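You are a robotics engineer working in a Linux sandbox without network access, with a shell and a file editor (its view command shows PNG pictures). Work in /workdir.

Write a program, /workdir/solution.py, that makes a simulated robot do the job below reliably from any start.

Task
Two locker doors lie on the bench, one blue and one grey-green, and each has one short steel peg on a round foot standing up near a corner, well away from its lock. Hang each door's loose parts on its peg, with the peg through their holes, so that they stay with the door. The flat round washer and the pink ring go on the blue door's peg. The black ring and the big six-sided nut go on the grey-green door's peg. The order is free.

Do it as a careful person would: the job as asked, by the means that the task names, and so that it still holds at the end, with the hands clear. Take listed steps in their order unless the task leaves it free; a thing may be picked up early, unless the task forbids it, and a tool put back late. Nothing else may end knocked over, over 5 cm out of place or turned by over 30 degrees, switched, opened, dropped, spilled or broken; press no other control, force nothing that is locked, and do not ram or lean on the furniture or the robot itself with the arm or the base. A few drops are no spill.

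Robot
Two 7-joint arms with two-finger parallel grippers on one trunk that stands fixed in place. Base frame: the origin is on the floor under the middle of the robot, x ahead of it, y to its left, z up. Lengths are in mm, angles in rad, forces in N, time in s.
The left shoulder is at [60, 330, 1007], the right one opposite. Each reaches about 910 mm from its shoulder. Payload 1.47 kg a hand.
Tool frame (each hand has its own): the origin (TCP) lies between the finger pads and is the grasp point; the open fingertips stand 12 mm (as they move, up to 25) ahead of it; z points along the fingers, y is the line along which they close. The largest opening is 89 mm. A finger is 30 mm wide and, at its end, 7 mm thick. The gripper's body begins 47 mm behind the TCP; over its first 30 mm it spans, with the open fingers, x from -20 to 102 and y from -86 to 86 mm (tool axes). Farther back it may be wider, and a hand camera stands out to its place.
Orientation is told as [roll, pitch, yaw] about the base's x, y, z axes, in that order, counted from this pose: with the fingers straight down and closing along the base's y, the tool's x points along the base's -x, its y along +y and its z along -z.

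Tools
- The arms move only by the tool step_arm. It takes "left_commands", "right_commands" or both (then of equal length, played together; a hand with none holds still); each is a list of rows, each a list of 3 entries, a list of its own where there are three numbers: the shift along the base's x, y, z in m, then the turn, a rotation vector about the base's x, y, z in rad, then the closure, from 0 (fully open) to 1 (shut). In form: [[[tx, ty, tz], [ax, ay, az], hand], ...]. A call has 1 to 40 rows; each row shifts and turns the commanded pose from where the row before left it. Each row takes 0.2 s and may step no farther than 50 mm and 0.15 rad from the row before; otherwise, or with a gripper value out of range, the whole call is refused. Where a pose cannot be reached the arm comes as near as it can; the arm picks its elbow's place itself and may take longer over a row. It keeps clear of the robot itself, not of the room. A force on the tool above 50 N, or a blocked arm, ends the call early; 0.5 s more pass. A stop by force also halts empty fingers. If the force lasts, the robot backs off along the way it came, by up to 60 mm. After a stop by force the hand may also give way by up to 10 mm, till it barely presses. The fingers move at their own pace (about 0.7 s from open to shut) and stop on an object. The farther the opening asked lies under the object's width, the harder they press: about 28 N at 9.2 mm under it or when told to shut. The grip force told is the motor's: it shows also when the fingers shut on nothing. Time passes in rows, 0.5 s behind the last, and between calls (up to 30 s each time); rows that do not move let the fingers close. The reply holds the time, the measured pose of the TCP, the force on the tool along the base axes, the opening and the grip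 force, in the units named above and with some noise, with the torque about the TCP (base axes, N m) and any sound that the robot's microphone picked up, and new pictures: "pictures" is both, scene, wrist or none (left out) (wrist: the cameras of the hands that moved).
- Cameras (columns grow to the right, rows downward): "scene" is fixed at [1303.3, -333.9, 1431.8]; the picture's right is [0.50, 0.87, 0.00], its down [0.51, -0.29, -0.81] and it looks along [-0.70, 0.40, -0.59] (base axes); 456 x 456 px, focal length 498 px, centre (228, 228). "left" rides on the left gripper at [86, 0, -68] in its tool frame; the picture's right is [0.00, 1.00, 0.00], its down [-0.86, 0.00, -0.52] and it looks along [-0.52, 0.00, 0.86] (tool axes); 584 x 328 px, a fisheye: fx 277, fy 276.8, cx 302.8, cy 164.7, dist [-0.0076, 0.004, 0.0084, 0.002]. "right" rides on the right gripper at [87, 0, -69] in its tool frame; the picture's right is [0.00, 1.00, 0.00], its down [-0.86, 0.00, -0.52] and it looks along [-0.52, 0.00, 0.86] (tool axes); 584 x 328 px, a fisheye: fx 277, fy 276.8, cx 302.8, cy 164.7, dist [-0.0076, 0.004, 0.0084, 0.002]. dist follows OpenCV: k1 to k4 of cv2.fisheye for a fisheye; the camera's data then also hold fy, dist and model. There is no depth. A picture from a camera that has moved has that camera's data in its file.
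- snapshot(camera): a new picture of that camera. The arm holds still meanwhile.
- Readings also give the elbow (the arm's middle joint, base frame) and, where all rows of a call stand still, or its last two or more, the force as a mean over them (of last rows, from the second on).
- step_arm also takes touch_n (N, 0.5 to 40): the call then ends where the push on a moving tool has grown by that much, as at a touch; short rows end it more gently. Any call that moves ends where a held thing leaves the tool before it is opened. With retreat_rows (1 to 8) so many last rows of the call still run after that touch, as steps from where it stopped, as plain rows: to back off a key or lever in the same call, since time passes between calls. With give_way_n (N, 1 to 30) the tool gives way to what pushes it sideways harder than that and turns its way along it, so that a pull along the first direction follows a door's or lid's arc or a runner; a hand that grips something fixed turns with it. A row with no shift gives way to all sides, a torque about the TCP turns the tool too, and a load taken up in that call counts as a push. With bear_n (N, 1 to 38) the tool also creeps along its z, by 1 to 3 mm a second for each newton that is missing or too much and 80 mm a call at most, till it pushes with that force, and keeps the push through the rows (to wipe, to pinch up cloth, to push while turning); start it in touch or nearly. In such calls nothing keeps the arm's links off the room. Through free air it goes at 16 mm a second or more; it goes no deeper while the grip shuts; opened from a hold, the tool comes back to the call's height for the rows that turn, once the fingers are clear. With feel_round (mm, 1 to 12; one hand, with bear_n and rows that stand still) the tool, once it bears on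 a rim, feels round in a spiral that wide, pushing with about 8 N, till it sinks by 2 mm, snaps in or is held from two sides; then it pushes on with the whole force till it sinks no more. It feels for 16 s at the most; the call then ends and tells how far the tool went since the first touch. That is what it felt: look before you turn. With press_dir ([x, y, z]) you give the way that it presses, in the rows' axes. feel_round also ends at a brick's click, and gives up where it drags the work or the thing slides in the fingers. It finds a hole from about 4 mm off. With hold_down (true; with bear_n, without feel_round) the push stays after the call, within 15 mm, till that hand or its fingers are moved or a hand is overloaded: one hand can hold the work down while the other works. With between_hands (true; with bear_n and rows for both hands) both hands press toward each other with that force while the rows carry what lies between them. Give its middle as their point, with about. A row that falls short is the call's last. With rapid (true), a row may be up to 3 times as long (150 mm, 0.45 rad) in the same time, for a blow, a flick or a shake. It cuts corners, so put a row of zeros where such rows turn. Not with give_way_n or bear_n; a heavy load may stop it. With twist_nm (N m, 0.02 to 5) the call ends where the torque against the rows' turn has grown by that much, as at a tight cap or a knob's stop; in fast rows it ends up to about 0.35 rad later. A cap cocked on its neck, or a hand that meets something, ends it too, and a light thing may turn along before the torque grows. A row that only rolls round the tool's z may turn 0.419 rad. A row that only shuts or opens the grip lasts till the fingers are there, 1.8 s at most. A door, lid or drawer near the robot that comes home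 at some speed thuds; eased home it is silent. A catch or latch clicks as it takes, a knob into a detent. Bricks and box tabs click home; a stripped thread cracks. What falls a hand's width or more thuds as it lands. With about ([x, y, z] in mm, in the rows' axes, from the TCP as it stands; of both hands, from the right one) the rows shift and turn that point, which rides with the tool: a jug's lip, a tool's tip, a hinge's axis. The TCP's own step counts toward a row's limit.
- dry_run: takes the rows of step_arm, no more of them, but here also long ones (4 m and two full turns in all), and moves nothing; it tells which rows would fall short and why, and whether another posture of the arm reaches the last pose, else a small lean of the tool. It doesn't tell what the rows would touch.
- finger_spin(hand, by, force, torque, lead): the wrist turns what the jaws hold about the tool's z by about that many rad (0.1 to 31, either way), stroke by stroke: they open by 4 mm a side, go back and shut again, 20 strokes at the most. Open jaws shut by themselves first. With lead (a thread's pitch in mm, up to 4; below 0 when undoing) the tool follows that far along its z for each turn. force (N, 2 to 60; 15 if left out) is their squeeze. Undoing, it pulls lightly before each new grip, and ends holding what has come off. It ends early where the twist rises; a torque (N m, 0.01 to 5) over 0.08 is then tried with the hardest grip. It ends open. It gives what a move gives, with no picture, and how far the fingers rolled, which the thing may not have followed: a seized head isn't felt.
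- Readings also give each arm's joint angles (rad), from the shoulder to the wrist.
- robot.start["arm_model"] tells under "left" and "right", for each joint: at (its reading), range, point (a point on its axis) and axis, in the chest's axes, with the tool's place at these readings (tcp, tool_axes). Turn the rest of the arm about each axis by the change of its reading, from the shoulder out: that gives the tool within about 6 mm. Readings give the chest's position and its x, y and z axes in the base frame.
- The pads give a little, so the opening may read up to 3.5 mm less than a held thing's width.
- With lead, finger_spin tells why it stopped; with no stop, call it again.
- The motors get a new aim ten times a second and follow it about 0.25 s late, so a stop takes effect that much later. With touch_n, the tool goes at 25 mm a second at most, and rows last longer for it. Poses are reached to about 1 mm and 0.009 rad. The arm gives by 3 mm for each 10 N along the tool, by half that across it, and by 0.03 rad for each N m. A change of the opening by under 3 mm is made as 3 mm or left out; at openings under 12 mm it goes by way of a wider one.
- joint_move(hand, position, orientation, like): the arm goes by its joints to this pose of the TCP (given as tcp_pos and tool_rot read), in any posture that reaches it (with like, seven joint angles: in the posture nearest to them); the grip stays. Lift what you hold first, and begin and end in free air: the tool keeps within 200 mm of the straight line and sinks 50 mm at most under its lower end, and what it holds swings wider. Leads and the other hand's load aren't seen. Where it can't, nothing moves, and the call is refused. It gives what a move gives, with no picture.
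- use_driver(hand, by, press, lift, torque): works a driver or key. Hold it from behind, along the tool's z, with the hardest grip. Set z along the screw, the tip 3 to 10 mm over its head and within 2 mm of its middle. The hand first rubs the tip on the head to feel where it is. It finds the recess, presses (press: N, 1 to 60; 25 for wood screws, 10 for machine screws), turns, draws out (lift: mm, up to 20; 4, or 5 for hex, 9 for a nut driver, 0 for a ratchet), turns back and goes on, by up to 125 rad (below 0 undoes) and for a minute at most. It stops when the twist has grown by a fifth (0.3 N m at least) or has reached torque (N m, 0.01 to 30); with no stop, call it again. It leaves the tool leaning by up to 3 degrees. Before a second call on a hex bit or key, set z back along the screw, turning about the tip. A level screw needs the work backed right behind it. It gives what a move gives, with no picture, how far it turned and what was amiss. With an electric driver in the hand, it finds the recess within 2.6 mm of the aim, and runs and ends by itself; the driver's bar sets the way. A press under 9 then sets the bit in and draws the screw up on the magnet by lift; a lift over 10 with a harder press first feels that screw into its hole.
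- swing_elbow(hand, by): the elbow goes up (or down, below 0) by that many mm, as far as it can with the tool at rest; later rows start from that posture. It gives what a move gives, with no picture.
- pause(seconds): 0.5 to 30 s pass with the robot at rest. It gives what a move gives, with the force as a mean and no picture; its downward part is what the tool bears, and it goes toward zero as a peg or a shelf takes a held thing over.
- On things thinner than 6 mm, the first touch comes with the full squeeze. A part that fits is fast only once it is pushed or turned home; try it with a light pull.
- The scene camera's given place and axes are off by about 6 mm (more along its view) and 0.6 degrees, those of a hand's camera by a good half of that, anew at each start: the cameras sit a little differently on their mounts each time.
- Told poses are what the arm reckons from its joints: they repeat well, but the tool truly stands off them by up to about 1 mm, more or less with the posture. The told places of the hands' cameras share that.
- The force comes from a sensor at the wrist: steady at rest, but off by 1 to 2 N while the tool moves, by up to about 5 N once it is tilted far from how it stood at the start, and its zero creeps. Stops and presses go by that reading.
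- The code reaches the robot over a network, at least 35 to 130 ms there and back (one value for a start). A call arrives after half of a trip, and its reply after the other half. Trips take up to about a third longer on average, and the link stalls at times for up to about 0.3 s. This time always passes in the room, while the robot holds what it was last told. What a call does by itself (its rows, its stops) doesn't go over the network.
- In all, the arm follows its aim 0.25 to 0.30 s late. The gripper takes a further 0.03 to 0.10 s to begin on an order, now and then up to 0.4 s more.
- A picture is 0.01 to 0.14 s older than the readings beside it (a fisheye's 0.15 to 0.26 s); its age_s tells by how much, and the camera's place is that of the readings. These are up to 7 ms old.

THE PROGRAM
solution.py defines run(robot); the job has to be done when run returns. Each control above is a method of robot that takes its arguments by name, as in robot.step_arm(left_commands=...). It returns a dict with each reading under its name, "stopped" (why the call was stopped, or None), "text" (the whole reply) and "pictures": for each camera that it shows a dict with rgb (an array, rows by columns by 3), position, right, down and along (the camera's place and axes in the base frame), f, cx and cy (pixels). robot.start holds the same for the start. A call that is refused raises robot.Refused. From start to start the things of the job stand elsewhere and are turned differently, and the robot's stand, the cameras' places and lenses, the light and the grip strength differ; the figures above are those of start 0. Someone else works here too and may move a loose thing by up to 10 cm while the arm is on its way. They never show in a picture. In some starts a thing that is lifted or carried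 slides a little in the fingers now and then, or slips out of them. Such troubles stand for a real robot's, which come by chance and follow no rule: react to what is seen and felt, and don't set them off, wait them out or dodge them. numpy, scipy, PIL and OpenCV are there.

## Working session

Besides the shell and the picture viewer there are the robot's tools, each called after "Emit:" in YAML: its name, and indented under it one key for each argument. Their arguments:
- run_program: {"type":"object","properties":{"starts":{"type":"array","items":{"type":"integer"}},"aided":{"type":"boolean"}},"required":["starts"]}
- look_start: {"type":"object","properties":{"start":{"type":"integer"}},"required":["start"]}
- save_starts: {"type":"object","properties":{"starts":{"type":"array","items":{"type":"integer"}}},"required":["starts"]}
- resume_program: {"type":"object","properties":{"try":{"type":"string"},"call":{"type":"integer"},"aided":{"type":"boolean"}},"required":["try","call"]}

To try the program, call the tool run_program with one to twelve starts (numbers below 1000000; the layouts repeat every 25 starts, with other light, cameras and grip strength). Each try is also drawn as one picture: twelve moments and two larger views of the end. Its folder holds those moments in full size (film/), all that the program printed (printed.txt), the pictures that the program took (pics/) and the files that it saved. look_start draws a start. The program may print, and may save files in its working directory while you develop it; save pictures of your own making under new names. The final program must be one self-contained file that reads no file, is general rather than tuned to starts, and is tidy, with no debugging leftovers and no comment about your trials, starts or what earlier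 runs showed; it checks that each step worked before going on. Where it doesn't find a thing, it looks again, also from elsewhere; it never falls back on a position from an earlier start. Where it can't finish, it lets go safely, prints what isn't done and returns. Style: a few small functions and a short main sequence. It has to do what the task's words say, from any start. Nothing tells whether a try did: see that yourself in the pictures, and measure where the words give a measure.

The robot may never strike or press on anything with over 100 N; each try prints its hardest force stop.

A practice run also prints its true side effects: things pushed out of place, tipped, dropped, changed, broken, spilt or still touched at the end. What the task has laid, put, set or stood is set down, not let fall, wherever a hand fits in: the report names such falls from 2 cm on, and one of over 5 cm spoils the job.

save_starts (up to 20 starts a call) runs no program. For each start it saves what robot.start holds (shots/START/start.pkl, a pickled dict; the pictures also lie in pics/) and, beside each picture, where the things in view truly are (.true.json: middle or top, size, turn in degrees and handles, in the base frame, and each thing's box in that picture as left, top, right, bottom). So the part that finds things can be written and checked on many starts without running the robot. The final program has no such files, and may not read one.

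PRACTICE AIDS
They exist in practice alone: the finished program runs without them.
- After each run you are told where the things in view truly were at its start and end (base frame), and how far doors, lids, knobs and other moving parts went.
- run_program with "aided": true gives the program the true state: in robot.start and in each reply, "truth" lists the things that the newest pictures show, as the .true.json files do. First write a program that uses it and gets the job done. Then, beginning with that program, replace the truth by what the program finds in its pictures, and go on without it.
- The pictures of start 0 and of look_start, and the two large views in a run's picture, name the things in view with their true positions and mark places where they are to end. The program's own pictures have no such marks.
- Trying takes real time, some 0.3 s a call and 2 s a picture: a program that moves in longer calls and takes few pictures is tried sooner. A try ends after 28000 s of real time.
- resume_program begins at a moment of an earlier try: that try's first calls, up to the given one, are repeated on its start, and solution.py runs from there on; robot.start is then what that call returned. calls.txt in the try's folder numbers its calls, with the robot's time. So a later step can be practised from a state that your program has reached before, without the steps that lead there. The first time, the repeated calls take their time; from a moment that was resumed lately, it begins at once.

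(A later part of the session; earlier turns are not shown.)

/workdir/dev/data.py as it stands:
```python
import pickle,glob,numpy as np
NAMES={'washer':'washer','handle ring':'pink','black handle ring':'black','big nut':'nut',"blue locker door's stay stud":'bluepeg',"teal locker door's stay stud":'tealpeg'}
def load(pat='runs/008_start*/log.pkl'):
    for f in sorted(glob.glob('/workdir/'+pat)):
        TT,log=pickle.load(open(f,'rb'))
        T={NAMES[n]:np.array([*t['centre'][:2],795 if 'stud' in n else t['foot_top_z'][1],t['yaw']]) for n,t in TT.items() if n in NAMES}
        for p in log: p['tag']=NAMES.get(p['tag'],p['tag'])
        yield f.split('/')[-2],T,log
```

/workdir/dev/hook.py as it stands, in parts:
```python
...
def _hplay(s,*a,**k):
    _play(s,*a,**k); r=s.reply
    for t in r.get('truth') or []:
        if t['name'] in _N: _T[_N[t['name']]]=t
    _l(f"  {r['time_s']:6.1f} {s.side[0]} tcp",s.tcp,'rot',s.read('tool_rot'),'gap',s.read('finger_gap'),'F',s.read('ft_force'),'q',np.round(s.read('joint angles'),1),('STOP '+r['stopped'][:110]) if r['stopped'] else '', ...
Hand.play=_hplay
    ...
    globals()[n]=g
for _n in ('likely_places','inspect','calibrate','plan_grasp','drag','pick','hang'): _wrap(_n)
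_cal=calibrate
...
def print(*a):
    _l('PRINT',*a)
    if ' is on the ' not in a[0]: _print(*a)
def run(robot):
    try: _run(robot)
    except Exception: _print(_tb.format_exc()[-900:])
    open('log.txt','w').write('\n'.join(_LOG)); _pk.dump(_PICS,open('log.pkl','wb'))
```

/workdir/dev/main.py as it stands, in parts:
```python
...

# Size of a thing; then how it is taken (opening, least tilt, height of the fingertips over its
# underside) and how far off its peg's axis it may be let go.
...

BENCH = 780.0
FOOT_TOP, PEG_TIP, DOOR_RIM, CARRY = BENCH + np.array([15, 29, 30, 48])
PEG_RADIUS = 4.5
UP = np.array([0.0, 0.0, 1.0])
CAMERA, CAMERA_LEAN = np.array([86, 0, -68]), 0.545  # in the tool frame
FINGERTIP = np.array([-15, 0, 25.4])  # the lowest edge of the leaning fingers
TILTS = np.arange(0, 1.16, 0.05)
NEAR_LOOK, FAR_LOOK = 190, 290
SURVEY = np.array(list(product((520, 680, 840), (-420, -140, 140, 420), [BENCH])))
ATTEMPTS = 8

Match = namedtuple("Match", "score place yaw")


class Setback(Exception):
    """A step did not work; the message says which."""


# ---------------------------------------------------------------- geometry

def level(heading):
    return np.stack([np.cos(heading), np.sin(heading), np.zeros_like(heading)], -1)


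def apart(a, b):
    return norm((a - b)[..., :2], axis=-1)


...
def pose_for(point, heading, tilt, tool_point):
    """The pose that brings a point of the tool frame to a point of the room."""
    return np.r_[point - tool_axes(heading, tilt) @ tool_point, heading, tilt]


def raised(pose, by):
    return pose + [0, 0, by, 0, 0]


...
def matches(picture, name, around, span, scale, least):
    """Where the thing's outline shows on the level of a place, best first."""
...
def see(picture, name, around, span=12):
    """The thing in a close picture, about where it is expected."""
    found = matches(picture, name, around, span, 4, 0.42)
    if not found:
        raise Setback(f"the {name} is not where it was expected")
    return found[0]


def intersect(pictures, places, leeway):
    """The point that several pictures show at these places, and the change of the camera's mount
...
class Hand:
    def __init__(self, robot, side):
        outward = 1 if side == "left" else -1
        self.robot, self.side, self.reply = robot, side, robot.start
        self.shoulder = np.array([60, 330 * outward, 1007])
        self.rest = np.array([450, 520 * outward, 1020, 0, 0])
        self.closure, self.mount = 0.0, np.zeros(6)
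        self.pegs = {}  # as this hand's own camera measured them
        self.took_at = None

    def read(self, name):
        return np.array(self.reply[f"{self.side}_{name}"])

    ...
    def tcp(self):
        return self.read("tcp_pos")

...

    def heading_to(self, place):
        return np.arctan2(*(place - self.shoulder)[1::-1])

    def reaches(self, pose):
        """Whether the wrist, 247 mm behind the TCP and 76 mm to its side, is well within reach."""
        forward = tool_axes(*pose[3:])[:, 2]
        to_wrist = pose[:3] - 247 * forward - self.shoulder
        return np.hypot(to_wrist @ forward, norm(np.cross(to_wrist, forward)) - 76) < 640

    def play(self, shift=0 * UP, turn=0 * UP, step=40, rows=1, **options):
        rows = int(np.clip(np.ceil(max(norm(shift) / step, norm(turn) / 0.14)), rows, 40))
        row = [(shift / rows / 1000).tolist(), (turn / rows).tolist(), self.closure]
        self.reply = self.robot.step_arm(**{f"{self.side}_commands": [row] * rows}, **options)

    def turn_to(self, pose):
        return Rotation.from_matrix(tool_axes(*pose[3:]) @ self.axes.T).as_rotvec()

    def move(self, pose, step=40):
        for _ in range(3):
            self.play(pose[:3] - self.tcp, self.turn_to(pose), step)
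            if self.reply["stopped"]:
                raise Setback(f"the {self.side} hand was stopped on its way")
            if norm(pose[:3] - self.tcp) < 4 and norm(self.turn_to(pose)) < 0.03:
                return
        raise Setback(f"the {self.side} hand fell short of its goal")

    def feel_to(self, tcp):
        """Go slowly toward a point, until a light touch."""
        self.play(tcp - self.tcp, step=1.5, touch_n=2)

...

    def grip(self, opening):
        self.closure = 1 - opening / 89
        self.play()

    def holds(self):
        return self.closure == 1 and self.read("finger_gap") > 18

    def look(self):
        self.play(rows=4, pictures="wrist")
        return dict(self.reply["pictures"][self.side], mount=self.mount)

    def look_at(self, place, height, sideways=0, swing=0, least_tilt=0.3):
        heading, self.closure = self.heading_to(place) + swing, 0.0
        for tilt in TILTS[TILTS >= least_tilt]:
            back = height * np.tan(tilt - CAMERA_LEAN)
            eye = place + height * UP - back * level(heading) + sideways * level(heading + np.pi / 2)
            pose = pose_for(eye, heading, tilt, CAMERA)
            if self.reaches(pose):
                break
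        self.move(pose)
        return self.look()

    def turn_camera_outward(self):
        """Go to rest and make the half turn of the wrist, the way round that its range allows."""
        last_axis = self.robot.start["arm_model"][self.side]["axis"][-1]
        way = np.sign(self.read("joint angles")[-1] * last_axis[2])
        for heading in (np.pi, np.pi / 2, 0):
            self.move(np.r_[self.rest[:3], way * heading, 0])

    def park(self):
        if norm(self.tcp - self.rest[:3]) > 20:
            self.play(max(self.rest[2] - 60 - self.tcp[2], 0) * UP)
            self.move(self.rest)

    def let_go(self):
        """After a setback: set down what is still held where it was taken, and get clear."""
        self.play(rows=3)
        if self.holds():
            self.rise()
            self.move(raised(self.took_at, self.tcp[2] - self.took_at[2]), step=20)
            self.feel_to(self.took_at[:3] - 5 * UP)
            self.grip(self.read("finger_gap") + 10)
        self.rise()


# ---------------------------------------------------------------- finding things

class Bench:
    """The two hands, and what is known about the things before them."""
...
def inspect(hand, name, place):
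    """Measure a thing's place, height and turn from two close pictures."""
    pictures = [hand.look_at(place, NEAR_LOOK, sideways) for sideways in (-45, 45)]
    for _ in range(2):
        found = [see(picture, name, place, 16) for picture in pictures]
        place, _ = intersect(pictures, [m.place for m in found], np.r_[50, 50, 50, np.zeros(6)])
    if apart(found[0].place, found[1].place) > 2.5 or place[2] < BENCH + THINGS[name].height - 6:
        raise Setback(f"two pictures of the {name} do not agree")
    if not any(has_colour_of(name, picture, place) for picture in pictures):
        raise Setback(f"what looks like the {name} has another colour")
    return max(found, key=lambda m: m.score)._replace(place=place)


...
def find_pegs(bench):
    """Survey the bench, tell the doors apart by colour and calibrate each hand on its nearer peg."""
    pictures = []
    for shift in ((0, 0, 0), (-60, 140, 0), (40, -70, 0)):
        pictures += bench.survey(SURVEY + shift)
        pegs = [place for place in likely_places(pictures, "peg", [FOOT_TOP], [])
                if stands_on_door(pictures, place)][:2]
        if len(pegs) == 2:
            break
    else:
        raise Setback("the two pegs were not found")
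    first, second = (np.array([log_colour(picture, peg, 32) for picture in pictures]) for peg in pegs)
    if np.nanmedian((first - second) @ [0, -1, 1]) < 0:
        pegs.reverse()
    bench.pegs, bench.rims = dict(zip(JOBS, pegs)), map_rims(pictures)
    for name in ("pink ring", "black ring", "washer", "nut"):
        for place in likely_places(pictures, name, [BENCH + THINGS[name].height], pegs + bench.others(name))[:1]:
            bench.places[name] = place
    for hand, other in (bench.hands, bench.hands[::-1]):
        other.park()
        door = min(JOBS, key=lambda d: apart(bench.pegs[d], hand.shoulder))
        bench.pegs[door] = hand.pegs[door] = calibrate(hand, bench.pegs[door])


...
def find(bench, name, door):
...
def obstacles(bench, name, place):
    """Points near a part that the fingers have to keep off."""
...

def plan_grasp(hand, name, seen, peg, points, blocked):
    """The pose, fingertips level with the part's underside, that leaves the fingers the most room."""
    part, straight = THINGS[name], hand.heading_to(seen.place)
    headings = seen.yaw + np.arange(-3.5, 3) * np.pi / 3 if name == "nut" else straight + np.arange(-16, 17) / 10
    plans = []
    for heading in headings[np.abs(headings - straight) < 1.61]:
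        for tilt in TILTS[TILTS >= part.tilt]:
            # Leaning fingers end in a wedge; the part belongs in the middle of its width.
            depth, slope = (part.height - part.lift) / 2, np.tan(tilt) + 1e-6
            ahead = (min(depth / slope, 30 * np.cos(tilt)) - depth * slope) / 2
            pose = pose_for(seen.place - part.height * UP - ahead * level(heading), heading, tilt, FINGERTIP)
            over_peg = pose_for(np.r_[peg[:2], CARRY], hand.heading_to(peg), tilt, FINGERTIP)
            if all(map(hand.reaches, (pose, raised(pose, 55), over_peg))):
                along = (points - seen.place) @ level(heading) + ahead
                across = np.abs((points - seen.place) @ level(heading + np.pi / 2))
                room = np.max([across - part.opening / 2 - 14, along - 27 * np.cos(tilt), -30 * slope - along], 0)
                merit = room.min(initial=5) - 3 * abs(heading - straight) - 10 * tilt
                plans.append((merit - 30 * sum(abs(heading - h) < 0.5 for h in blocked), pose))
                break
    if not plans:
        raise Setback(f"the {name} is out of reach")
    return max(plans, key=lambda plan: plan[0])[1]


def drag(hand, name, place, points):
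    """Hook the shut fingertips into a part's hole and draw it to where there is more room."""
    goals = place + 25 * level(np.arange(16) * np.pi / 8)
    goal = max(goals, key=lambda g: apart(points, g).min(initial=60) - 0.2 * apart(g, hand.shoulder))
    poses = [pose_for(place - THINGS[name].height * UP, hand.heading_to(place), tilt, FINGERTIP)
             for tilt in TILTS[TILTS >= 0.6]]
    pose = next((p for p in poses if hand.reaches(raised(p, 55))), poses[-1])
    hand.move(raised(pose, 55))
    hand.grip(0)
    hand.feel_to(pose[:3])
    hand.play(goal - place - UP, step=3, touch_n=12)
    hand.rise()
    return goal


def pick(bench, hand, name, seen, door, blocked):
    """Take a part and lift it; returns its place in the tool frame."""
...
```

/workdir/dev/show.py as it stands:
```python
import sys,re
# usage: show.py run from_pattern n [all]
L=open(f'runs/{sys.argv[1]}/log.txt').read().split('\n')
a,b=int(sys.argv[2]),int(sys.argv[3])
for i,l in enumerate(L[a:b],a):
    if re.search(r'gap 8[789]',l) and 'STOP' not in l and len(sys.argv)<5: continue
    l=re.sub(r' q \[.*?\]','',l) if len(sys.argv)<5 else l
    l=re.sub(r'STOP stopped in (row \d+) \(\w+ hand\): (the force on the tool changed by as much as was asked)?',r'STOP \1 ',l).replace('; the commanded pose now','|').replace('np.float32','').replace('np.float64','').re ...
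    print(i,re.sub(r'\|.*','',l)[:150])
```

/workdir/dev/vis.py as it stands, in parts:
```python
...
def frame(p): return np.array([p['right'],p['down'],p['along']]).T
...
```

Emit:
run_program:
  starts: [2,6,13]
  aided: true

```text
start 2: the program ran to its end; ended at 417 s after 338 calls; force stops 0; side effects: blue door is still touched; picture: runs/013_start2/film.png
truly, at the start (base frame, mm): washer middle [532.0, 281.0, 781.0], turned 55.0 degrees; blue locker door's stay stud middle [655.0, 145.0, 796.0], turned -90.0 degrees; handle ring middle [655.0, -182.0, 786.0], turned 6.0 degrees; black handle ring middle [897.0, -198.0, 786.0], turned 122.0 degrees; teal locker door's stay stud middle [655.0, -325.0, 796.0], turned -90.0 degrees; big nut middle [686.0, -129.0, 786.0], turned -2.0 degrees; near latch rod of the blue locker door middle [657.0, -13.0, 793.0], slid to 0.0 (shut 0.0, open 16.0); latch spindle of the blue locker door middle [795.0, 15.0, 809.0], turned to 0.0 degrees (shut 0.0, open 60.0); blue locker door middle [795.0, 60.0, 795.0], turned -90.0 degrees; slotted screw middle [695.0, -455.0, 822.0], turned 90.0 degrees; left bench drawer middle [641.0, 303.0, 650.0], slid to 0.0 (shut 0.0, open 328.0); near latch rod of the teal locker door middle [657.0, -483.0, 793.0], slid to 0.0 (shut 0.0, open 16.0); middle bench drawer middle [640.0, -190.0, 650.0], slid to 0.0 (shut 0.0, open 328.0)
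truly, at the end (base frame, mm): washer middle [569.0, 244.0, 781.0], turned 83.0 degrees; blue locker door's stay stud middle [666.0, 142.0, 796.0], turned -91.0 degrees; handle ring middle [655.0, -182.0, 786.0], turned 6.0 degrees; black handle ring middle [897.0, -198.0, 786.0], turned 122.0 degrees; teal locker door's stay stud middle [655.0, -325.0, 796.0], turned -90.0 degrees; big nut middle [686.0, -129.0, 786.0], turned -2.0 degrees; left bench drawer middle [641.0, 303.0, 650.0], slid to 0.0 (shut 0.0, open 328.0); near latch rod of the blue locker door middle [665.0, -16.0, 793.0], slid to -0.0 (shut 0.0, open 16.0); blue locker door middle [805.0, 55.0, 795.0], turned -91.0 degrees; latch spindle of the blue locker door middle [804.0, 10.0, 809.0], turned to 0.0 degrees (shut 0.0, open 60.0); blue lock cover middle [945.0, 325.0, 798.0], turned -88.0 degrees; near latch rod of the teal locker door middle [657.0, -483.0, 793.0], slid to 0.0 (shut 0.0, open 16.0); middle bench drawer middle [640.0, -190.0, 650.0], slid to 0.0 (shut 0.0, open 328.0); far latch rod of the blue locker door middle [941.0, -21.0, 793.0], slid to 0.0 (shut 0.0, open 16.0)
truly, parts that move: near latch rod of the blue locker door slides from 0 (shut) to 16 (open) mm: 0 at the start, 0 to 0 on the way, -0 at the end; latch spindle of the blue locker door turns from 0 (shut) to 60 (open) degrees: 0 at the start, 0 to 0 on the way, 0 at the end; left bench drawer slides from 0 (shut) to 328 (open) mm: 0 at the start, 0 to 0 on the way, 0 at the end; near latch rod of the teal locker door slides from 0 (shut) to 16 (open) mm: 0 at the start, 0 to 0 on the way, 0 at the end; middle bench drawer slides from 0 (shut) to 328 (open) mm: 0 at the start, 0 to 0 on the way, 0 at the end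; far latch rod of the blue locker door slides from 0 (shut) to 16 (open) mm: -0 at the start, -0 to -0 on the way, 0 at the end; vice jaw slides from 0 (shut) to 80 (open) mm: 0 at the start, 0 to 0 on the way, 0 at the end
Traceback (most recent call last):
  File "solution.py", line 618, in run
    try: _run(robot)
         ~~~~^^^^^^^
  File "solution.py", line 728, in _run
    washer_exp(robot) if lay in WASH else nest_exp(robot,{6:0,13:.5}[lay])
    ~~~~~~~~~~^^^^^^^
  File "solution.py", line 709, in washer_exp
    hand.move(raised(pose,12)); hand.move(raised(pose,6))
    ~~~~~~~~~^^^^^^^^^^^^^^^^^
  File "solution.py", line 251, in move
    raise Setback(f"the {self.side} hand fell short of its goal")
<run_path>.Setback: the left hand fell short of its goal

start 6: the program ran to its end; ended at 126 s after 64 calls; force stops 0; side effects: black ring is still touched; picture: runs/013_start6/film.png
truly, at the start (base frame, mm): washer middle [739.0, 430.0, 781.0], turned -18.0 degrees; blue locker door's stay stud middle [639.0, 195.0, 796.0], turned -90.0 degrees; handle ring middle [555.0, -82.0, 786.0], turned -101.0 degrees; black handle ring middle [806.0, -138.0, 786.0], turned 20.0 degrees; teal locker door's stay stud middle [639.0, -275.0, 796.0], turned -90.0 degrees; big nut middle [614.0, -175.0, 786.0], turned -62.0 degrees; near latch rod of the blue locker door middle [641.0, 37.0, 793.0], slid to 0.0 (shut 0.0, open 16.0); latch spindle of the blue locker door middle [779.0, 65.0, 809.0], turned to 0.0 degrees (shut 0.0, open 60.0); blue locker door middle [779.0, 110.0, 795.0], turned -90.0 degrees
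truly, at the end (base frame, mm): washer middle [739.0, 430.0, 781.0], turned -18.0 degrees; blue locker door's stay stud middle [639.0, 195.0, 796.0], turned -90.0 degrees; handle ring middle [555.0, -82.0, 786.0], turned -101.0 degrees; black handle ring middle [639.0, -273.0, 818.0], turned 5.0 degrees; teal locker door's stay stud middle [639.0, -275.0, 796.0], turned -90.0 degrees; big nut middle [639.0, -273.0, 819.0], turned -55.0 degrees; slotted screw middle [679.0, -405.0, 822.0], turned 90.0 degrees; near latch rod of the teal locker door middle [641.0, -433.0, 793.0], slid to 0.0 (shut 0.0, open 16.0); teal locker door middle [779.0, -360.0, 795.0], turned -90.0 degrees; lock cover middle [779.0, -405.0, 804.0], turned -90.0 degrees; middle bench drawer middle [690.0, -140.0, 650.0], slid to 0.0 (shut 0.0, open 328.0); near latch rod of the blue locker door middle [641.0, 37.0, 793.0], slid to 0.0 (shut 0.0, open 16.0); latch spindle of the blue locker door middle [779.0, 65.0, 809.0], turned to 0.0 degrees (shut 0.0, open 60.0); hardwood block middle [859.0, -585.0, 805.0], turned -177.0 degrees; blue locker door middle [779.0, 110.0, 795.0], turned -90.0 degrees; right bench drawer middle [690.0, -634.0, 650.0], slid to 0.0 (shut 0.0, open 328.0)
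truly, parts that move: near latch rod of the blue locker door slides from 0 (shut) to 16 (open) mm: 0 at the start, 0 to 0 on the way, 0 at the end; latch spindle of the blue locker door turns from 0 (shut) to 60 (open) degrees: 0 at the start, 0 to 0 on the way, 0 at the end; near latch rod of the teal locker door slides from 0 (shut) to 16 (open) mm: 0 at the start, 0 to 0 on the way, 0 at the end; middle bench drawer slides from 0 (shut) to 328 (open) mm: 0 at the start, 0 to 0 on the way, 0 at the end; right bench drawer slides from 0 (shut) to 328 (open) mm: 0 at the start, 0 to 0 on the way, 0 at the end; far latch rod of the blue locker door slides from 0 (shut) to 16 (open) mm: -0 at the start, -0 to -0 on the way, -0 at the end; far latch rod of the teal locker door slides from 0 (shut) to 16 (open) mm: 0 at the start, 0 to 0 on the way, 0 at the end
READY 108.4 35.7 [-6.6, -0.2, 17.3] 0.35000000000000003 0.09254871649668464 [639.1, -276.2, 795.8]
END nut [0, 2] yaw -55 tilt 0 z [812.0, 825.0] black ring [0, 2] yaw 5 tilt 0 z [812.0, 824.0]

start 13: the program ran to its end; ended at 118 s after 59 calls; force stops 0; side effects: black ring is still touched; picture: runs/013_start13/film.png
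truly, at the start (base frame, mm): washer middle [638.0, 447.0, 781.0], turned -7.0 degrees; blue locker door's stay stud middle [620.0, 102.0, 796.0], turned -90.0 degrees; handle ring middle [554.0, -170.0, 786.0], turned 27.0 degrees; black handle ring middle [806.0, -265.0, 786.0], turned 4.0 degrees; teal locker door's stay stud middle [620.0, -368.0, 796.0], turned -90.0 degrees; big nut middle [617.0, -170.0, 786.0], turned -69.0 degrees; near latch rod of the teal locker door middle [622.0, -526.0, 793.0], slid to 0.0 (shut 0.0, open 16.0); near latch rod of the blue locker door middle [622.0, -56.0, 793.0], slid to 0.0 (shut 0.0, open 16.0); teal locker door middle [760.0, -453.0, 795.0], turned -90.0 degrees; lock cover middle [760.0, -498.0, 804.0], turned -90.0 degrees; middle bench drawer middle [640.0, -190.0, 650.0], slid to 0.0 (shut 0.0, open 328.0)
truly, at the end (base frame, mm): washer middle [638.0, 447.0, 781.0], turned -7.0 degrees; blue locker door's stay stud middle [620.0, 102.0, 796.0], turned -90.0 degrees; handle ring middle [554.0, -170.0, 786.0], turned 27.0 degrees; black handle ring middle [620.0, -365.0, 826.0], turned -4.0 degrees; teal locker door's stay stud middle [620.0, -368.0, 796.0], turned -90.0 degrees; big nut middle [620.0, -365.0, 823.0], turned -64.0 degrees; slotted screw middle [660.0, -498.0, 822.0], turned 90.0 degrees; near latch rod of the teal locker door middle [622.0, -526.0, 793.0], slid to 0.0 (shut 0.0, open 16.0); teal locker door middle [760.0, -453.0, 795.0], turned -90.0 degrees; lock cover middle [760.0, -498.0, 804.0], turned -90.0 degrees; middle bench drawer middle [640.0, -190.0, 650.0], slid to 0.0 (shut 0.0, open 328.0); near latch rod of the blue locker door middle [622.0, -56.0, 793.0], slid to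 0.0 (shut 0.0, open 16.0); latch spindle of the blue locker door middle [760.0, -28.0, 809.0], turned to 0.0 degrees (shut 0.0, open 60.0); right bench drawer middle [640.0, -684.0, 650.0], slid to 0.0 (shut 0.0, open 328.0); hardwood block middle [840.0, -678.0, 805.0], turned -177.0 degrees; blue locker door middle [760.0, 17.0, 795.0], turned -90.0 degrees
truly, parts that move: near latch rod of the teal locker door slides from 0 (shut) to 16 (open) mm: 0 at the start, 0 to 0 on the way, 0 at the end; near latch rod of the blue locker door slides from 0 (shut) to 16 (open) mm: 0 at the start, 0 to 0 on the way, 0 at the end; middle bench drawer slides from 0 (shut) to 328 (open) mm: 0 at the start, 0 to 0 on the way, 0 at the end; right bench drawer slides from 0 (shut) to 328 (open) mm: 0 at the start, 0 to 0 on the way, 0 at the end; latch spindle of the blue locker door turns from 0 (shut) to 60 (open) degrees: 0 at the start, 0 to 0 on the way, 0 at the end; far latch rod of the blue locker door slides from 0 (shut) to 16 (open) mm: -0 at the start, -0 to -0 on the way, -0 at the end; far latch rod of the teal locker door slides from 0 (shut) to 16 (open) mm: 0 at the start, 0 to 0 on the way, -0 at the end
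READY 101.8 40.8 [-6.9, 0.4, 16.6] 0.35000000000000003 -0.06701005515735894 [621.2, -367.7, 795.2]
END nut [0, 3] yaw -64 tilt 0 z [816.0, 829.0] black ring [0, 3] yaw -4 tilt 0 z [820.0, 832.0]
```

```bash
cd /workdir; grep '^RES' runs/013_start2/log.txt | sort -s -k2,3 | cut -c5-130; for s in 6 13; do echo == $s; grep '^RES' runs/013_start$s/log.txt | cut -c5-200 | sed 's/, /,/g; s/\.0,/,/g; s/\.0\]/]/g; s/  */ /g'; done
```

```text
(0, '') 0.1 OK  dz 1.0 gap 32.8 32.8 t0 dyaw 0.0  
(0, '') -0.2 OK  dz 0.6 gap 32.1 32.1 t0 dyaw 1.0  
(0, '') 0 OK  dz 0.8 gap 32.8 32.8 t0 dyaw -1.0  
(0, '') 0.2 OK  dz 0.8 gap 32.1 32.1 t0 dyaw -1.0  
(0, '') -0.1 BAD dz 1.0 gap 32.8 0.0 t0 dyaw 7.0  
(0, 'press') 0.1 BAD dz 0.7 gap 32.8 32.8 t0 dyaw 0.0  
(0, 'press') -0.2 BAD dz 0.9 gap 32.1 32.1 t0 dyaw 1.0  
(0, 'press') 0 OK  dz 0.7 gap 32.8 32.8 t0 dyaw 0.0  
(0, 'press') 0.2 BAD dz 0.8 gap 32.3 32.3 t0 dyaw 0.0  
(0, 'press') -0.1 BAD dz 0.6 gap 32.8 32.8 t0 dyaw 0.0  
(0.06, '') 0.1 BAD dz 2.6 gap 0.0 0.0 t0 dyaw 1.0  
(0.06, '') -0.2 BAD dz 2.6 gap 0.0 0.0 t0 dyaw 1.0  
(0.06, '') 0 BAD dz 2.6 gap 0.0 0.0 t0 dyaw 1.0  
(0.06, '') 0.2 BAD dz 2.7 gap 0.0 0.0 t0 dyaw 0.0  
(0.06, '') -0.1 BAD dz 2.7 gap 0.0 0.0 t0 dyaw 0.0  
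(0.06, 'lift') 0.1 BAD dz 3.1 gap 0.0 0.0 t0 dyaw 0.0  
(0.06, 'lift') -0.2 BAD dz 2.7 gap 0.0 0.0 t0 dyaw 0.0  
(0.06, 'lift') 0 BAD dz 2.8 gap 0.0 0.0 t0 dyaw 0.0  
(0.06, 'lift') 0.2 BAD dz 3.2 gap 0.0 0.0 t0 dyaw 0.0  
(0.15, 'push') 0.1 OK  dz 1.2 gap 30.8 30.8 t0 dyaw -14.0 turned -12.0 
(0.15, 'push') -0.2 OK  dz 1.1 gap 30.4 30.4 t0 dyaw 9.0 turned 9.0 
(0.15, 'push') 0 BAD dz 2.6 gap 0.0 0.0 t0 dyaw -5.0 turned -5.0 
(0.15, 'push') 0.2 OK  dz 0.9 gap 30.4 30.4 t0 dyaw -13.0 turned -13.0 
(0.15, 'push') -0.1 BAD dz 2.8 gap 0.0 0.0 t0 dyaw 2.0 turned 8.0 
(0.15, 'steps') 0.1 BAD dz 2.7 gap 0.0 0.0 t0 dyaw 0.0  
(0.15, 'steps') -0.2 BAD dz 2.6 gap 0.0 0.0 t0 dyaw 1.0  
(0.15, 'steps') 0 OK  dz 0.9 gap 32.8 32.8 t0 dyaw 0.0  
(0.15, 'steps') 0.2 BAD dz 2.5 gap 0.0 0.0 t0 dyaw 2.0  
(0.15, 'steps') -0.1 BAD dz 2.5 gap 0.0 0.0 t0 dyaw -2.0  
(0.15, 'twist') 0.1 BAD dz 2.6 gap 0.0 0.0 t0 dyaw 1.0  
(0.15, 'twist') -0.2 BAD dz 2.3 gap 0.0 0.0 t0 dyaw 1.0  
(0.15, 'twist') 0 OK  dz 0.6 gap 32.8 32.8 t0 dyaw 16.0  
(0.15, 'twist') 0.2 BAD dz 2.7 gap 0.0 0.0 t0 dyaw 3.0  
(0.8, '') 0.1 BAD dz 2.9 gap 0.0 0.0 t0 dyaw 3.0  
(0.8, '') -0.2 OK  dz 0.6 gap 31.2 31.2 t1 dyaw 1.0  
(0.8, '') 0 BAD dz 0.2 gap 0.0 0.0 t0 dyaw 8.0  
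(0.8, '') 0.2 OK  dz 0.7 gap 31.2 30.8 t1 dyaw -2.0  
(0.8, '') -0.1 BAD dz 0.1 gap 0.0 0.0 t0 dyaw 10.0  
== 6
(0.2,4,0) (0,0) IN 795.0 | pre n[0. 1.] dyaw 0 rt 1 | d 3.9 slid 5.7 dyaw 0 nt 0 | lev d 2.8 F [-3.8,-0.1,1.7] nt 0 | r [0,2] g 35.7
== 13
(0.2,4,0) (0,0) OUT 799.0 | pre n[0. 0.] dyaw 0 rt 0 | d 4.8 slid 6.3 dyaw 0 nt 0 | lev d 3.3 F [-3.4,0.3,1.9] nt 0 | r [-1,2] g 40.8
```

```bash
cd /workdir && cat > dev/t8.py <<'E'
import sys,pickle,glob; sys.path.insert(0,'dev')
import main as M, numpy as np, cv2
from collections import defaultdict
R=defaultdict(list)
for f in sorted(glob.glob('runs/01[0-3]_*/log.pkl')):
    if f.split('/')[1] in('011_start9','011_start2','012_start9','012_start4','013_start2'): continue
    for p in pickle.load(open(f,'rb')):
        seen=set()
        for name,around,m in p.get('fits',[])[::-1]:
            if name in seen or name=='peg' or name not in p['truth']: continue
            seen.add(name); t=p['truth'][name]; c=np.array([*t['centre'][:2],t['foot_top_z'][1]])
            if np.linalg.norm(c-around)>12 or t['tilt']>4: continue
            held=p['gap']<42 and np.linalg.norm(c-p['tcp'])<35
            F=M.matches(p,name,np.array(around),12,4,.1)
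            R[name,'held' if held else 'near' if np.linalg.norm(c-p['tcp'])<35 else 'free'].append((F[0].score,np.linalg.norm((F[0].place-c)[:2]),f.split('/')[1],p['n']))
for k,v in sorted(R.items()):
    v.sort(); print(k,len(v),'median',round(float(v[len(v)//2][0]),2),'low',[(round(float(a),2),round(float(b),1),c[1:3]+c[9:],d) for a,b,c,d in v[:4]],'maxerr',round(max(x[1] for x in v),1))
E
python3 dev/t8.py
```

```text
('black ring', 'free') 35 median 0.79 low [(0.74, 0.6, '103', 51), (0.75, 0.8, '115', 14), (0.76, 1.7, '101', 43), (0.76, 0.7, '115', 18)] maxerr 1.8
('black ring', 'held') 16 median 0.59 low [(0.53, 0.9, '115', 37), (0.54, 0.7, '115', 40), (0.55, 1.0, '115', 41), (0.55, 1.2, '115', 35)] maxerr 2.3
('black ring', 'near') 12 median 0.79 low [(0.7, 1.5, '115', 16), (0.74, 2.1, '115', 32), (0.77, 1.9, '116', 16), (0.78, 2.3, '136', 16)] maxerr 2.3
('nut', 'free') 26 median 0.88 low [(0.51, 0.5, '115', 12), (0.66, 1.8, '116', 12), (0.84, 1.8, '116', 13), (0.84, 0.5, '115', 13)] maxerr 1.9
('nut', 'held') 36 median 0.67 low [(0.5, 0.7, '1313', 9), (0.52, 1.3, '1313', 10), (0.55, 1.4, '1313', 11), (0.57, 2.2, '136', 10)] maxerr 2.4
('pink ring', 'free') 14 median 0.81 low [(0.74, 1.3, '103', 50), (0.76, 1.5, '103', 49), (0.77, 1.9, '100', 56), (0.79, 2.1, '100', 55)] maxerr 2.1
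('pink ring', 'held') 11 median 0.66 low [(0.6, 1.6, '100', 54), (0.63, 2.1, '103', 46), (0.63, 1.5, '100', 52), (0.63, 0.8, '103', 47)] maxerr 2.2
('pink ring', 'near') 4 median 0.82 low [(0.77, 2.1, '100', 51), (0.79, 1.6, '103', 43), (0.82, 1.7, '101', 37), (0.86, 1.5, '103', 36)] maxerr 2.1
('washer', 'free') 23 median 0.86 low [(0.67, 1.4, '100', 48), (0.67, 1.2, '103', 33), (0.69, 0.9, '101', 34), (0.77, 2.1, '101', 33)] maxerr 2.9
('washer', 'held') 17 median 0.71 low [(0.54, 1.2, '103', 29), (0.57, 1.8, '101', 32), (0.57, 2.1, '103', 31), (0.62, 2.8, '100', 46)] maxerr 2.8
```

```bash
cd /workdir && cat > dev/t9.py <<'E'
import sys,pickle,glob; sys.path.insert(0,'dev')
import main as M, numpy as np, cv2
from collections import defaultdict
R=defaultdict(list)
for f in sorted(glob.glob('runs/01[0-3]_*/log.pkl')):
    P=pickle.load(open(f,'rb'))
    for a,b in zip(P,P[1:]):
        if a['gap']<80 or b['gap']<80 or not a.get('fits') or not b.get('fits'): continue
        name=a['fits'][0][0]
        if name=='peg' or b['fits'][0][0]!=name or name not in a['truth'] or abs(np.linalg.norm(a['position']-b['position'])-90)>5 or np.linalg.norm(a['fits'][0][1]-b['fits'][0][1])>.01: continue
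        t=a['truth'][name]; c=np.array([*t['centre'][:2],t['foot_top_z'][1]]); place=np.array(a['fits'][0][1])
        if np.linalg.norm(c-place)>16 or t['tilt']>3: continue
        try:
            for _ in range(2):
                found=[M.see(p,name,place,16) for p in (a,b)]
                place,_=M.intersect((a,b),[m.place for m in found],np.r_[50,50,50,np.zeros(6)])
        except M.Setback: R[name].append('fail'); continue
        R[name].append(f"{place[2]-c[2]:.1f}{'p' if t['foot_top_z'][0]>790 else ''}")
for k,v in R.items(): print(k,*v)
E
python3 dev/t9.py; cat dev/t4.py | head -50
```

```text
washer -1.5 -2.2 -2.2 -1.7 -1.4p -4.5 -1.8 -4.2p -4.3 0.5p
pink ring -2.6 -1.6p -0.9 -1.6p -0.2 -1.4 -1.2p
black ring 2.2 0.5p 0.6 0.6p -1.1 -1.7 -0.2p 1.0 0.2 -0.6 0.3 0.7 0.6 1.0 0.0 1.2
nut 1.0 0.8 0.0p -0.1 -1.6p 0.5 -0.3 -0.5p 0.0 0.0p -0.4 -0.5 -1.0
import sys,time; sys.path.insert(0,'dev')
import main as M, numpy as np
from data import load
from itertools import product
np.set_printoptions(precision=2,suppress=True,linewidth=200)
N={'pink ring':['pink'],'black ring':['black'],'washer':['washer'],'nut':['nut'],'peg':['bluepeg','tealpeg']}
for f,T,L in load():
    V=[dict(p,mount=np.zeros(6)) for p in L if p['tag']=='survey']; t=time.time(); o=f[4:]
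    for name,ts in N.items():
        top=T[ts[0]][2]; found=[]
        for p in V:
            drop=(top-p['position'][2])/p['along'][2]
            found+=[m for m in M.matches(p,name,p['position']+drop*p['along'],240,1,.35) if M.has_colour_of(name,p,m.place)]
        tr=[max([m.score for m in found if M.apart(m.place,T[n][:3])<10],default=0) for n in ts]
        fl=max([(m.score,*(m.place-T['bluepeg'][:3])[:2],min(T,key=lambda n:M.apart(m.place,T[n][:3])) if min(M.apart(m.place,T[n][:3]) for n in T)<25 else '') for m in found if all(M.apart(m.place,T[n][:3])>22 for n in ts) and (name!='peg' or M.stands_on_door(V,m.place))],default=(0,0,0,''))
        o+=f' | {name[:4]} {np.array(tr)} F {fl[0]:.2f} {fl[3] or (int(fl[1]),int(fl[2]))}'
    print(o,round(time.time()-t,1))
    o='    close'
    for p in L:
        n=p['tag']
        if n=='survey': continue
        p=dict(p,mount=np.zeros(6)); name=[k for k in N if n in N[k]][0]
        m=M.matches(p,name,T[n][:3],12,4,.2); x=M.matches(p,'nut',T[n][:3],12,4,.1) if name!='nut' else []
        o+=f' {n[:4]} {m[0].score if m else 0:.2f}/{x[0].score if x else 0:.2f}'
    print(o)
```

```bash
cd /workdir && cp dev/main.py dev/main_v1.py && python3 - <<'E'
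s=open('dev/main.py').read()
def rep(a,b):
    global s
    assert s.count(a)==1,(s.count(a),a)
    s=s.replace(a,b)
def between(a,b,new):
    global s
    i=s.index(a); j=s.index(b,i) if b else len(s)
    s=s[:i]+new+s[j:]
between("# Size of a thing;","BENCH = 780.0",'''TILTS = np.arange(0, 1.16, 0.05)

# Size of a thing; then how it is taken: the opening, the tilts that will do and the height of the
# fingertips over its underside. Only upright fingers get hold of the thin washer.
Thing = namedtuple("Thing", "radius hole height opening tilts lift", defaults=[None] * 3)
THINGS = {
    "washer": Thing(16.4, 7.3, 3, 41, TILTS[:1], 0.0),
    "pink ring": Thing(20.5, 12.1, 12, 49, TILTS[6:], 1.5),
    "black ring": Thing(20.5, 12.1, 12, 49, TILTS[6:], 1.5),
    "nut": Thing(12, 6.7, 13, 33, TILTS[6:], 2.5),
    "peg": Thing(13, 0, 12),
}
# The pegs are short. To have them pass through every hole, the pink ring goes on top of the
# washer and the black ring goes down around the nut.
JOBS = {"blue": ["washer", "pink ring"], "grey-green": ["nut", "black ring"]}

''')
rep("TILTS = np.arange(0, 1.16, 0.05)\nNEAR_LOOK","NEAR_LOOK")
rep("PEG_RADIUS = 4.5\n","")
rep("ATTEMPTS = 8","ATTEMPTS = 10")
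rep("span, 4, 0.42)","span, 4, 0.38)")
rep('''    def play(self, shift''','''    def first_in_reach(self, poses):
        return next((pose for pose in poses if self.reaches(pose)), poses[-1])

    def play(self, shift''')
rep('''raise Setback(f"the {self.side} hand was stopped on its way")''','''raise Setback(self.reply["stopped"].split(";")[0])''')
between("    def feel_to(","    def grip(",'''    def feel(self, shift, force=2):
        """Go slowly, until a touch."""
        self.play(shift, step=1.5, touch_n=force)

    def rise(self):
        """Go straight up until the fingertips are clear of the doors."""
        self.play(max(CARRY + 2 - self.where(FINGERTIP)[2], 0) * UP, step=15)

''')
rep('''    def heading_to(self''','''    def where(self, tool_point):
        return self.tcp + self.axes @ tool_point

    def in_tool(self, point):
        return (point - self.tcp) @ self.axes

    def heading_to(self''')
between("        for tilt in TILTS[TILTS >= least_tilt]:","        return self.look()",'''        eye = place + height * UP + sideways * level(heading + np.pi / 2)
        self.move(self.first_in_reach([
            pose_for(eye - height * np.tan(tilt - CAMERA_LEAN) * level(heading), heading, tilt, CAMERA)
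            for tilt in TILTS[TILTS >= least_tilt]]))
''')
between("    def let_go(","# ---------------------------------------------------------------- finding",'''    def let_go(self):
        """Set down what is still held where it was taken, and get clear."""
        self.play(rows=3)
        self.rise()
        if self.holds():
            self.play((self.took_at[:3] - self.tcp) * [1, 1, 0], self.turn_to(self.took_at), step=20)
        if self.holds():
            self.feel(self.took_at[:3] - self.tcp - 8 * UP)
            self.grip(self.read("finger_gap") + 10)
            self.rise()


''')
rep("THINGS[name].height - 6:","THINGS[name].height - 8:")
between("def plan_grasp(",None,'''def plan_grasp(hand, name, seen, peg, points, blocked):
    """The pose, fingertips level with the part's underside, that leaves the fingers the most room."""
    part, straight = THINGS[name], hand.heading_to(seen.place)
    headings = seen.yaw + np.arange(-3.5, 3) * np.pi / 3 if name == "nut" else straight + np.arange(-16, 17) / 10
    plans = []
    for heading in headings[np.abs(headings - straight) < 1.61]:
        for tilt in part.tilts:
            # Leaning fingers end in a wedge; the part belongs in the middle of its width.
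            depth, slope = (part.height - part.lift) / 2, np.tan(tilt) + 1e-6
            ahead = (min(depth / slope, 30 * np.cos(tilt)) - depth * slope) / 2
            pose = pose_for(seen.place - part.height * UP - ahead * level(heading), heading, tilt, FINGERTIP)
            over_peg = pose_for(np.r_[peg[:2], CARRY], hand.heading_to(peg), max(tilt, 0.2), FINGERTIP)
            if all(map(hand.reaches, (pose, raised(pose, HOVER), over_peg))):
                along = (points - seen.place) @ level(heading) + ahead
                across = np.abs((points - seen.place) @ level(heading + np.pi / 2))
                room = np.max([across - part.opening / 2 - 14, along - 27 * np.cos(tilt), -30 * slope - along], 0)
                merit = room.min(initial=5) - 3 * abs(heading - straight) - 10 * tilt
                plans.append((merit - 30 * sum(abs(heading - h) < 0.5 for h in blocked), pose))
                break
    return max(plans, key=lambda plan: plan[0])[1] if plans else None


def drag(hand, name, place, points, distance):
    """Hook the shut fingertips into a part's hole and draw it nearer, to where there is room."""
    goals = place + distance * level(np.arange(16) * np.pi / 8)
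    goal = max(goals, key=lambda g: apart(points, g).min(initial=45) - 0.2 * apart(g, hand.shoulder))
    hover = place + (HOVER - THINGS[name].height) * UP
    hand.move(hand.first_in_reach([pose_for(hover, hand.heading_to(place), tilt, FINGERTIP) for tilt in TILTS[12:]]))
    hand.grip(0)
    hand.feel(-(HOVER + 5) * UP)
    hand.play(goal - place - 1.5 * UP, step=3, touch_n=12)


def pick(bench, hand, name, seen, door, blocked):
    """Take a part and lift it; returns its place in the tool frame."""
    part, points = THINGS[name], obstacles(bench, name, seen.place)
    pose = plan_grasp(hand, name, seen, bench.pegs[door], points, blocked)
    if pose is None:
        drag(hand, name, seen.place, points, 60)
        raise Setback(f"the {name} had to be drawn nearer")
    hand.move(raised(pose, HOVER))
    hand.grip(part.opening)
    hand.feel(pose[:3] - hand.tcp - 8 * UP)
    above = hand.tcp[2] - pose[2] if hand.reply["stopped"] else 0
    place = see(hand.look(), name, seen.place + (above < 7) * above * UP).place
    if apart(place, seen.place) > 6:
        raise Setback(f"the {name} has moved")
    if above >= 7:
        blocked.append(pose[3])
        if len(blocked) % 2:
            hand.rise()
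            drag(hand, name, seen.place, points, 25)
        raise Setback(f"there was no room for the fingers beside the {name}")
    hand.play(part.lift * UP)
    hand.grip(0)
    hand.took_at = np.r_[hand.tcp, pose[3:]]
    if not abs(hand.read("finger_gap") - 2 * part.radius) < 7:
        hand.grip(part.opening)
        raise Setback(f"the fingers did not get the {name}")
    held = hand.in_tool(place)
    hand.rise()
    return held


def bring(hand, name, held, place, heading):
    """Move a held part to a place and look at it there; returns the picture and where it is held."""
    if hand.holds():
        tilts = hand.took_at[4] + TILTS[:5]
        hand.move(hand.first_in_reach([pose_for(place, heading, tilt, held) for tilt in tilts]), step=20)
        picture = hand.look()
    if not hand.holds():
        raise Setback(f"the {name} slipped out of the fingers")
    return picture, hand.in_tool(see(picture, name, hand.where(held)).place)


def lower_onto_peg(hand, name, held, seat):
    """Lower a part until it rests on the seat around the peg; tells whether it got there."""
    part = THINGS[name]
    hover = np.r_[seat[:2], PEG_TIP + 6 + part.height]
    _, held = bring(hand, name, held, hover, hand.heading_to(seat))
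    hand.play(hover - hand.where(held), step=5)
    hand.feel((seat[2] - PEG_TIP - 12) * UP)
    place = see(hand.look(), name, hand.where(held)).place
    return apart(place, seat) < part.hole - 2 and place[2] < seat[2] + part.height + 6


def work_around_nut(hand, name, held, nut, attempt):
    """Work a ring down around the nut; tells whether it got there.

    The ring's hole has six flats that just fit the nut's. One of them is dipped beside the nut and
    pushes it against the peg, which lines the two up; then the ring is levelled and pressed home.
    The fingers' gap tells how far those flats are turned from the pads, but not which way.
    """
    part, sixth = THINGS[name], np.pi / 3
    skew = sixth / 2 - np.arccos(min(hand.read("finger_gap") / (2 * part.radius), 1))
    to_flat = np.pi / 2 + (-1) ** attempt * (skew + (0, 0.2, -0.2)[attempt // 2])
    flat = nut.yaw + sixth * np.round((hand.heading_to(nut.place) + to_flat - nut.yaw) / sixth)
    push, dip = level(flat), 0.2 * np.cross(level(flat), UP)
    _, held = bring(hand, name, held, nut.place + (part.height + 8) * UP, flat - to_flat)
    edge = hand.in_tool(hand.where(held) - part.height * UP - part.hole * push)
    hand.play((nut.place - 4 * push - hand.where(held)) * [1, 1, 0], dip, about=(hand.axes @ edge).tolist())
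    hand.feel(-18 * UP)
    dipped = hand.where(edge)[2]
    hand.play(12 * push, step=1, touch_n=4)
    hand.play(1.5 * push, -dip, rows=8, about=(hand.axes @ edge).tolist())
    hand.feel(-2 * UP, 10)
    hand.play(-2.5 * push)
    hand.feel(-18 * UP, 20)
    return hand.where(edge)[2] < dipped


def hang(bench, hand, name, held, door):
    """Carry a part to its peg, seat it there and let go."""
    peg, below = bench.pegs[door], (["peg"] + bench.hung[door])[-1]
    seat = np.r_[peg[:2], FOOT_TOP + sum(THINGS[other].height for other in bench.hung[door])]
    short_of_peg = np.r_[peg[:2], CARRY + THINGS[name].height] - 58 * level(hand.heading_to(peg))
    for attempt in range(6):
        picture, held = bring(hand, name, held, short_of_peg, hand.heading_to(peg))
        base = see(picture, below, seat)
        if (work_around_nut(hand, name, held, base, attempt) if below == "nut"
                else lower_onto_peg(hand, name, held, base.place)):
            bench.places[name] = hand.where(held)
            hand.grip(THINGS[name].opening)
            hand.rise()
            return
        hand.rise()
    raise Setback(f"the {name} did not go onto the peg")


def hang_part(bench, name, door):
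    """Find a part, take it and hang it, until it is seen to lie on its peg."""
    blocked = []
    for attempts_left in range(ATTEMPTS, -1, -1):
        hand, seen = find(bench, name, door)
        if apart(seen.place, bench.pegs[door]) < 11 and seen.place[2] - THINGS[name].height < PEG_TIP - 6:
            bench.hung[door].append(name)
            return
        try:
            if attempts_left:
                hang(bench, hand, name, pick(bench, hand, name, seen, door, blocked), door)
        except Setback as setback:
            print(f"Setback with the {name}: {setback}.")
            hand.let_go()
            bench.places[name] = np.r_[hand.where(BETWEEN_TIPS)[:2], seen.place[2]]
    raise Setback(f"the {name} could not be hung in {ATTEMPTS} attempts")


def run(robot):
    bench = Bench(robot)
    try:
        for hand in bench.hands:
            hand.turn_camera_outward()
        find_pegs(bench)
        for door, names in JOBS.items():
            for name in names:
                try:
                    hang_part(bench, name, door)
                except Setback as setback:
                    print(f"Giving up: {setback}.")
        for hand in bench.hands:
            hand.park()
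    except (Setback, robot.Refused) as setback:
        print(f"Stopping: {setback}.")
        for hand in bench.hands:
            hand.let_go()
    for door, names in JOBS.items():
        for name in names:
            print(f"The {name} is {'on' if name in bench.hung[door] else 'NOT on'} the {door} door's peg.")
''')
rep("NEAR_LOOK, FAR_LOOK = 190, 290","BETWEEN_TIPS = np.array([-5, 0, 20])\nHOVER, NEAR_LOOK, FAR_LOOK = 55, 190, 290")
rep('''        self.pegs = {}  # as this hand's own camera measured them
''','')
rep("bench.pegs[door] = hand.pegs[door] = calibrate","bench.pegs[door] = calibrate")
open('dev/main.py','w').write(s)
h=open('dev/hook.py').read()
h=h.replace("'drag','pick','hang')","'drag','pick','hang','lower_onto_peg','work_around_nut')")
h=h.replace("""    open('log.txt','w')""","""    if _T: _print('TRUE',' | '.join(f"{n} {(np.array(_T[n]['centre'][:2])-_T[p]['centre'][:2]).astype(int).tolist()} z{_T[n]['foot_top_z'][0]:.0f} t{_T[n]['tilt']}" for n,p in (('washer','bluepeg'),('pink ring','bluepeg'),('nut','tealpeg'),('black ring','tealpeg')) if n in _T and p in _T))
    open('log.txt','w')""")
h=h.replace("""'PIC%d'%len(_PICS) if 'pictures' in k else '')""","""'PIC%d'%len(_PICS) if 'pictures' in k else '',' '.join(f"{n[:3]}({t['centre'][0]:.0f},{t['centre'][1]:.0f},{t['foot_top_z'][0]:.0f} y{t['yaw']:.0f} t{t['tilt']})" for n,t in _T.items() if s.read('finger_gap')<60 and 'peg' not in n and norm(t['centre']-s.tcp)<50))""")
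open('dev/hook.py','w').write(h)
sh=open('dev/show.py').read()
sh=sh.replace("""print(i,re.sub(r'\\|.*','',l)[:150])""","""l=re.sub(r'\\|.*?(?= (was|pin|nut|bla)\\(|$)','',l); print(i,re.sub(r' +',' ',l)[:170])""")
open('dev/show.py','w').write(sh)
E
python3 -m pyflakes dev/main.py 2>&1 | head; cat dev/main.py dev/hook.py > solution.py; python3 -c "import ast;ast.parse(open('solution.py').read())"; tail -3 dev/show.py
```

```text
python3.13: No module named pyflakes
    l=re.sub(r' q \[.*?\]','',l) if len(sys.argv)<5 else l
    l=re.sub(r'STOP stopped in (row \d+) \(\w+ hand\): (the force on the tool changed by as much as was asked)?',r'STOP \1 ',l).replace('; the commanded pose now','|').replace('np.float32','').replace('np.float64','').replace(', ',' ')
    l=re.sub(r'\|.*?(?= (was|pin|nut|bla)\(|$)','',l); print(i,re.sub(r' +',' ',l)[:170])
```

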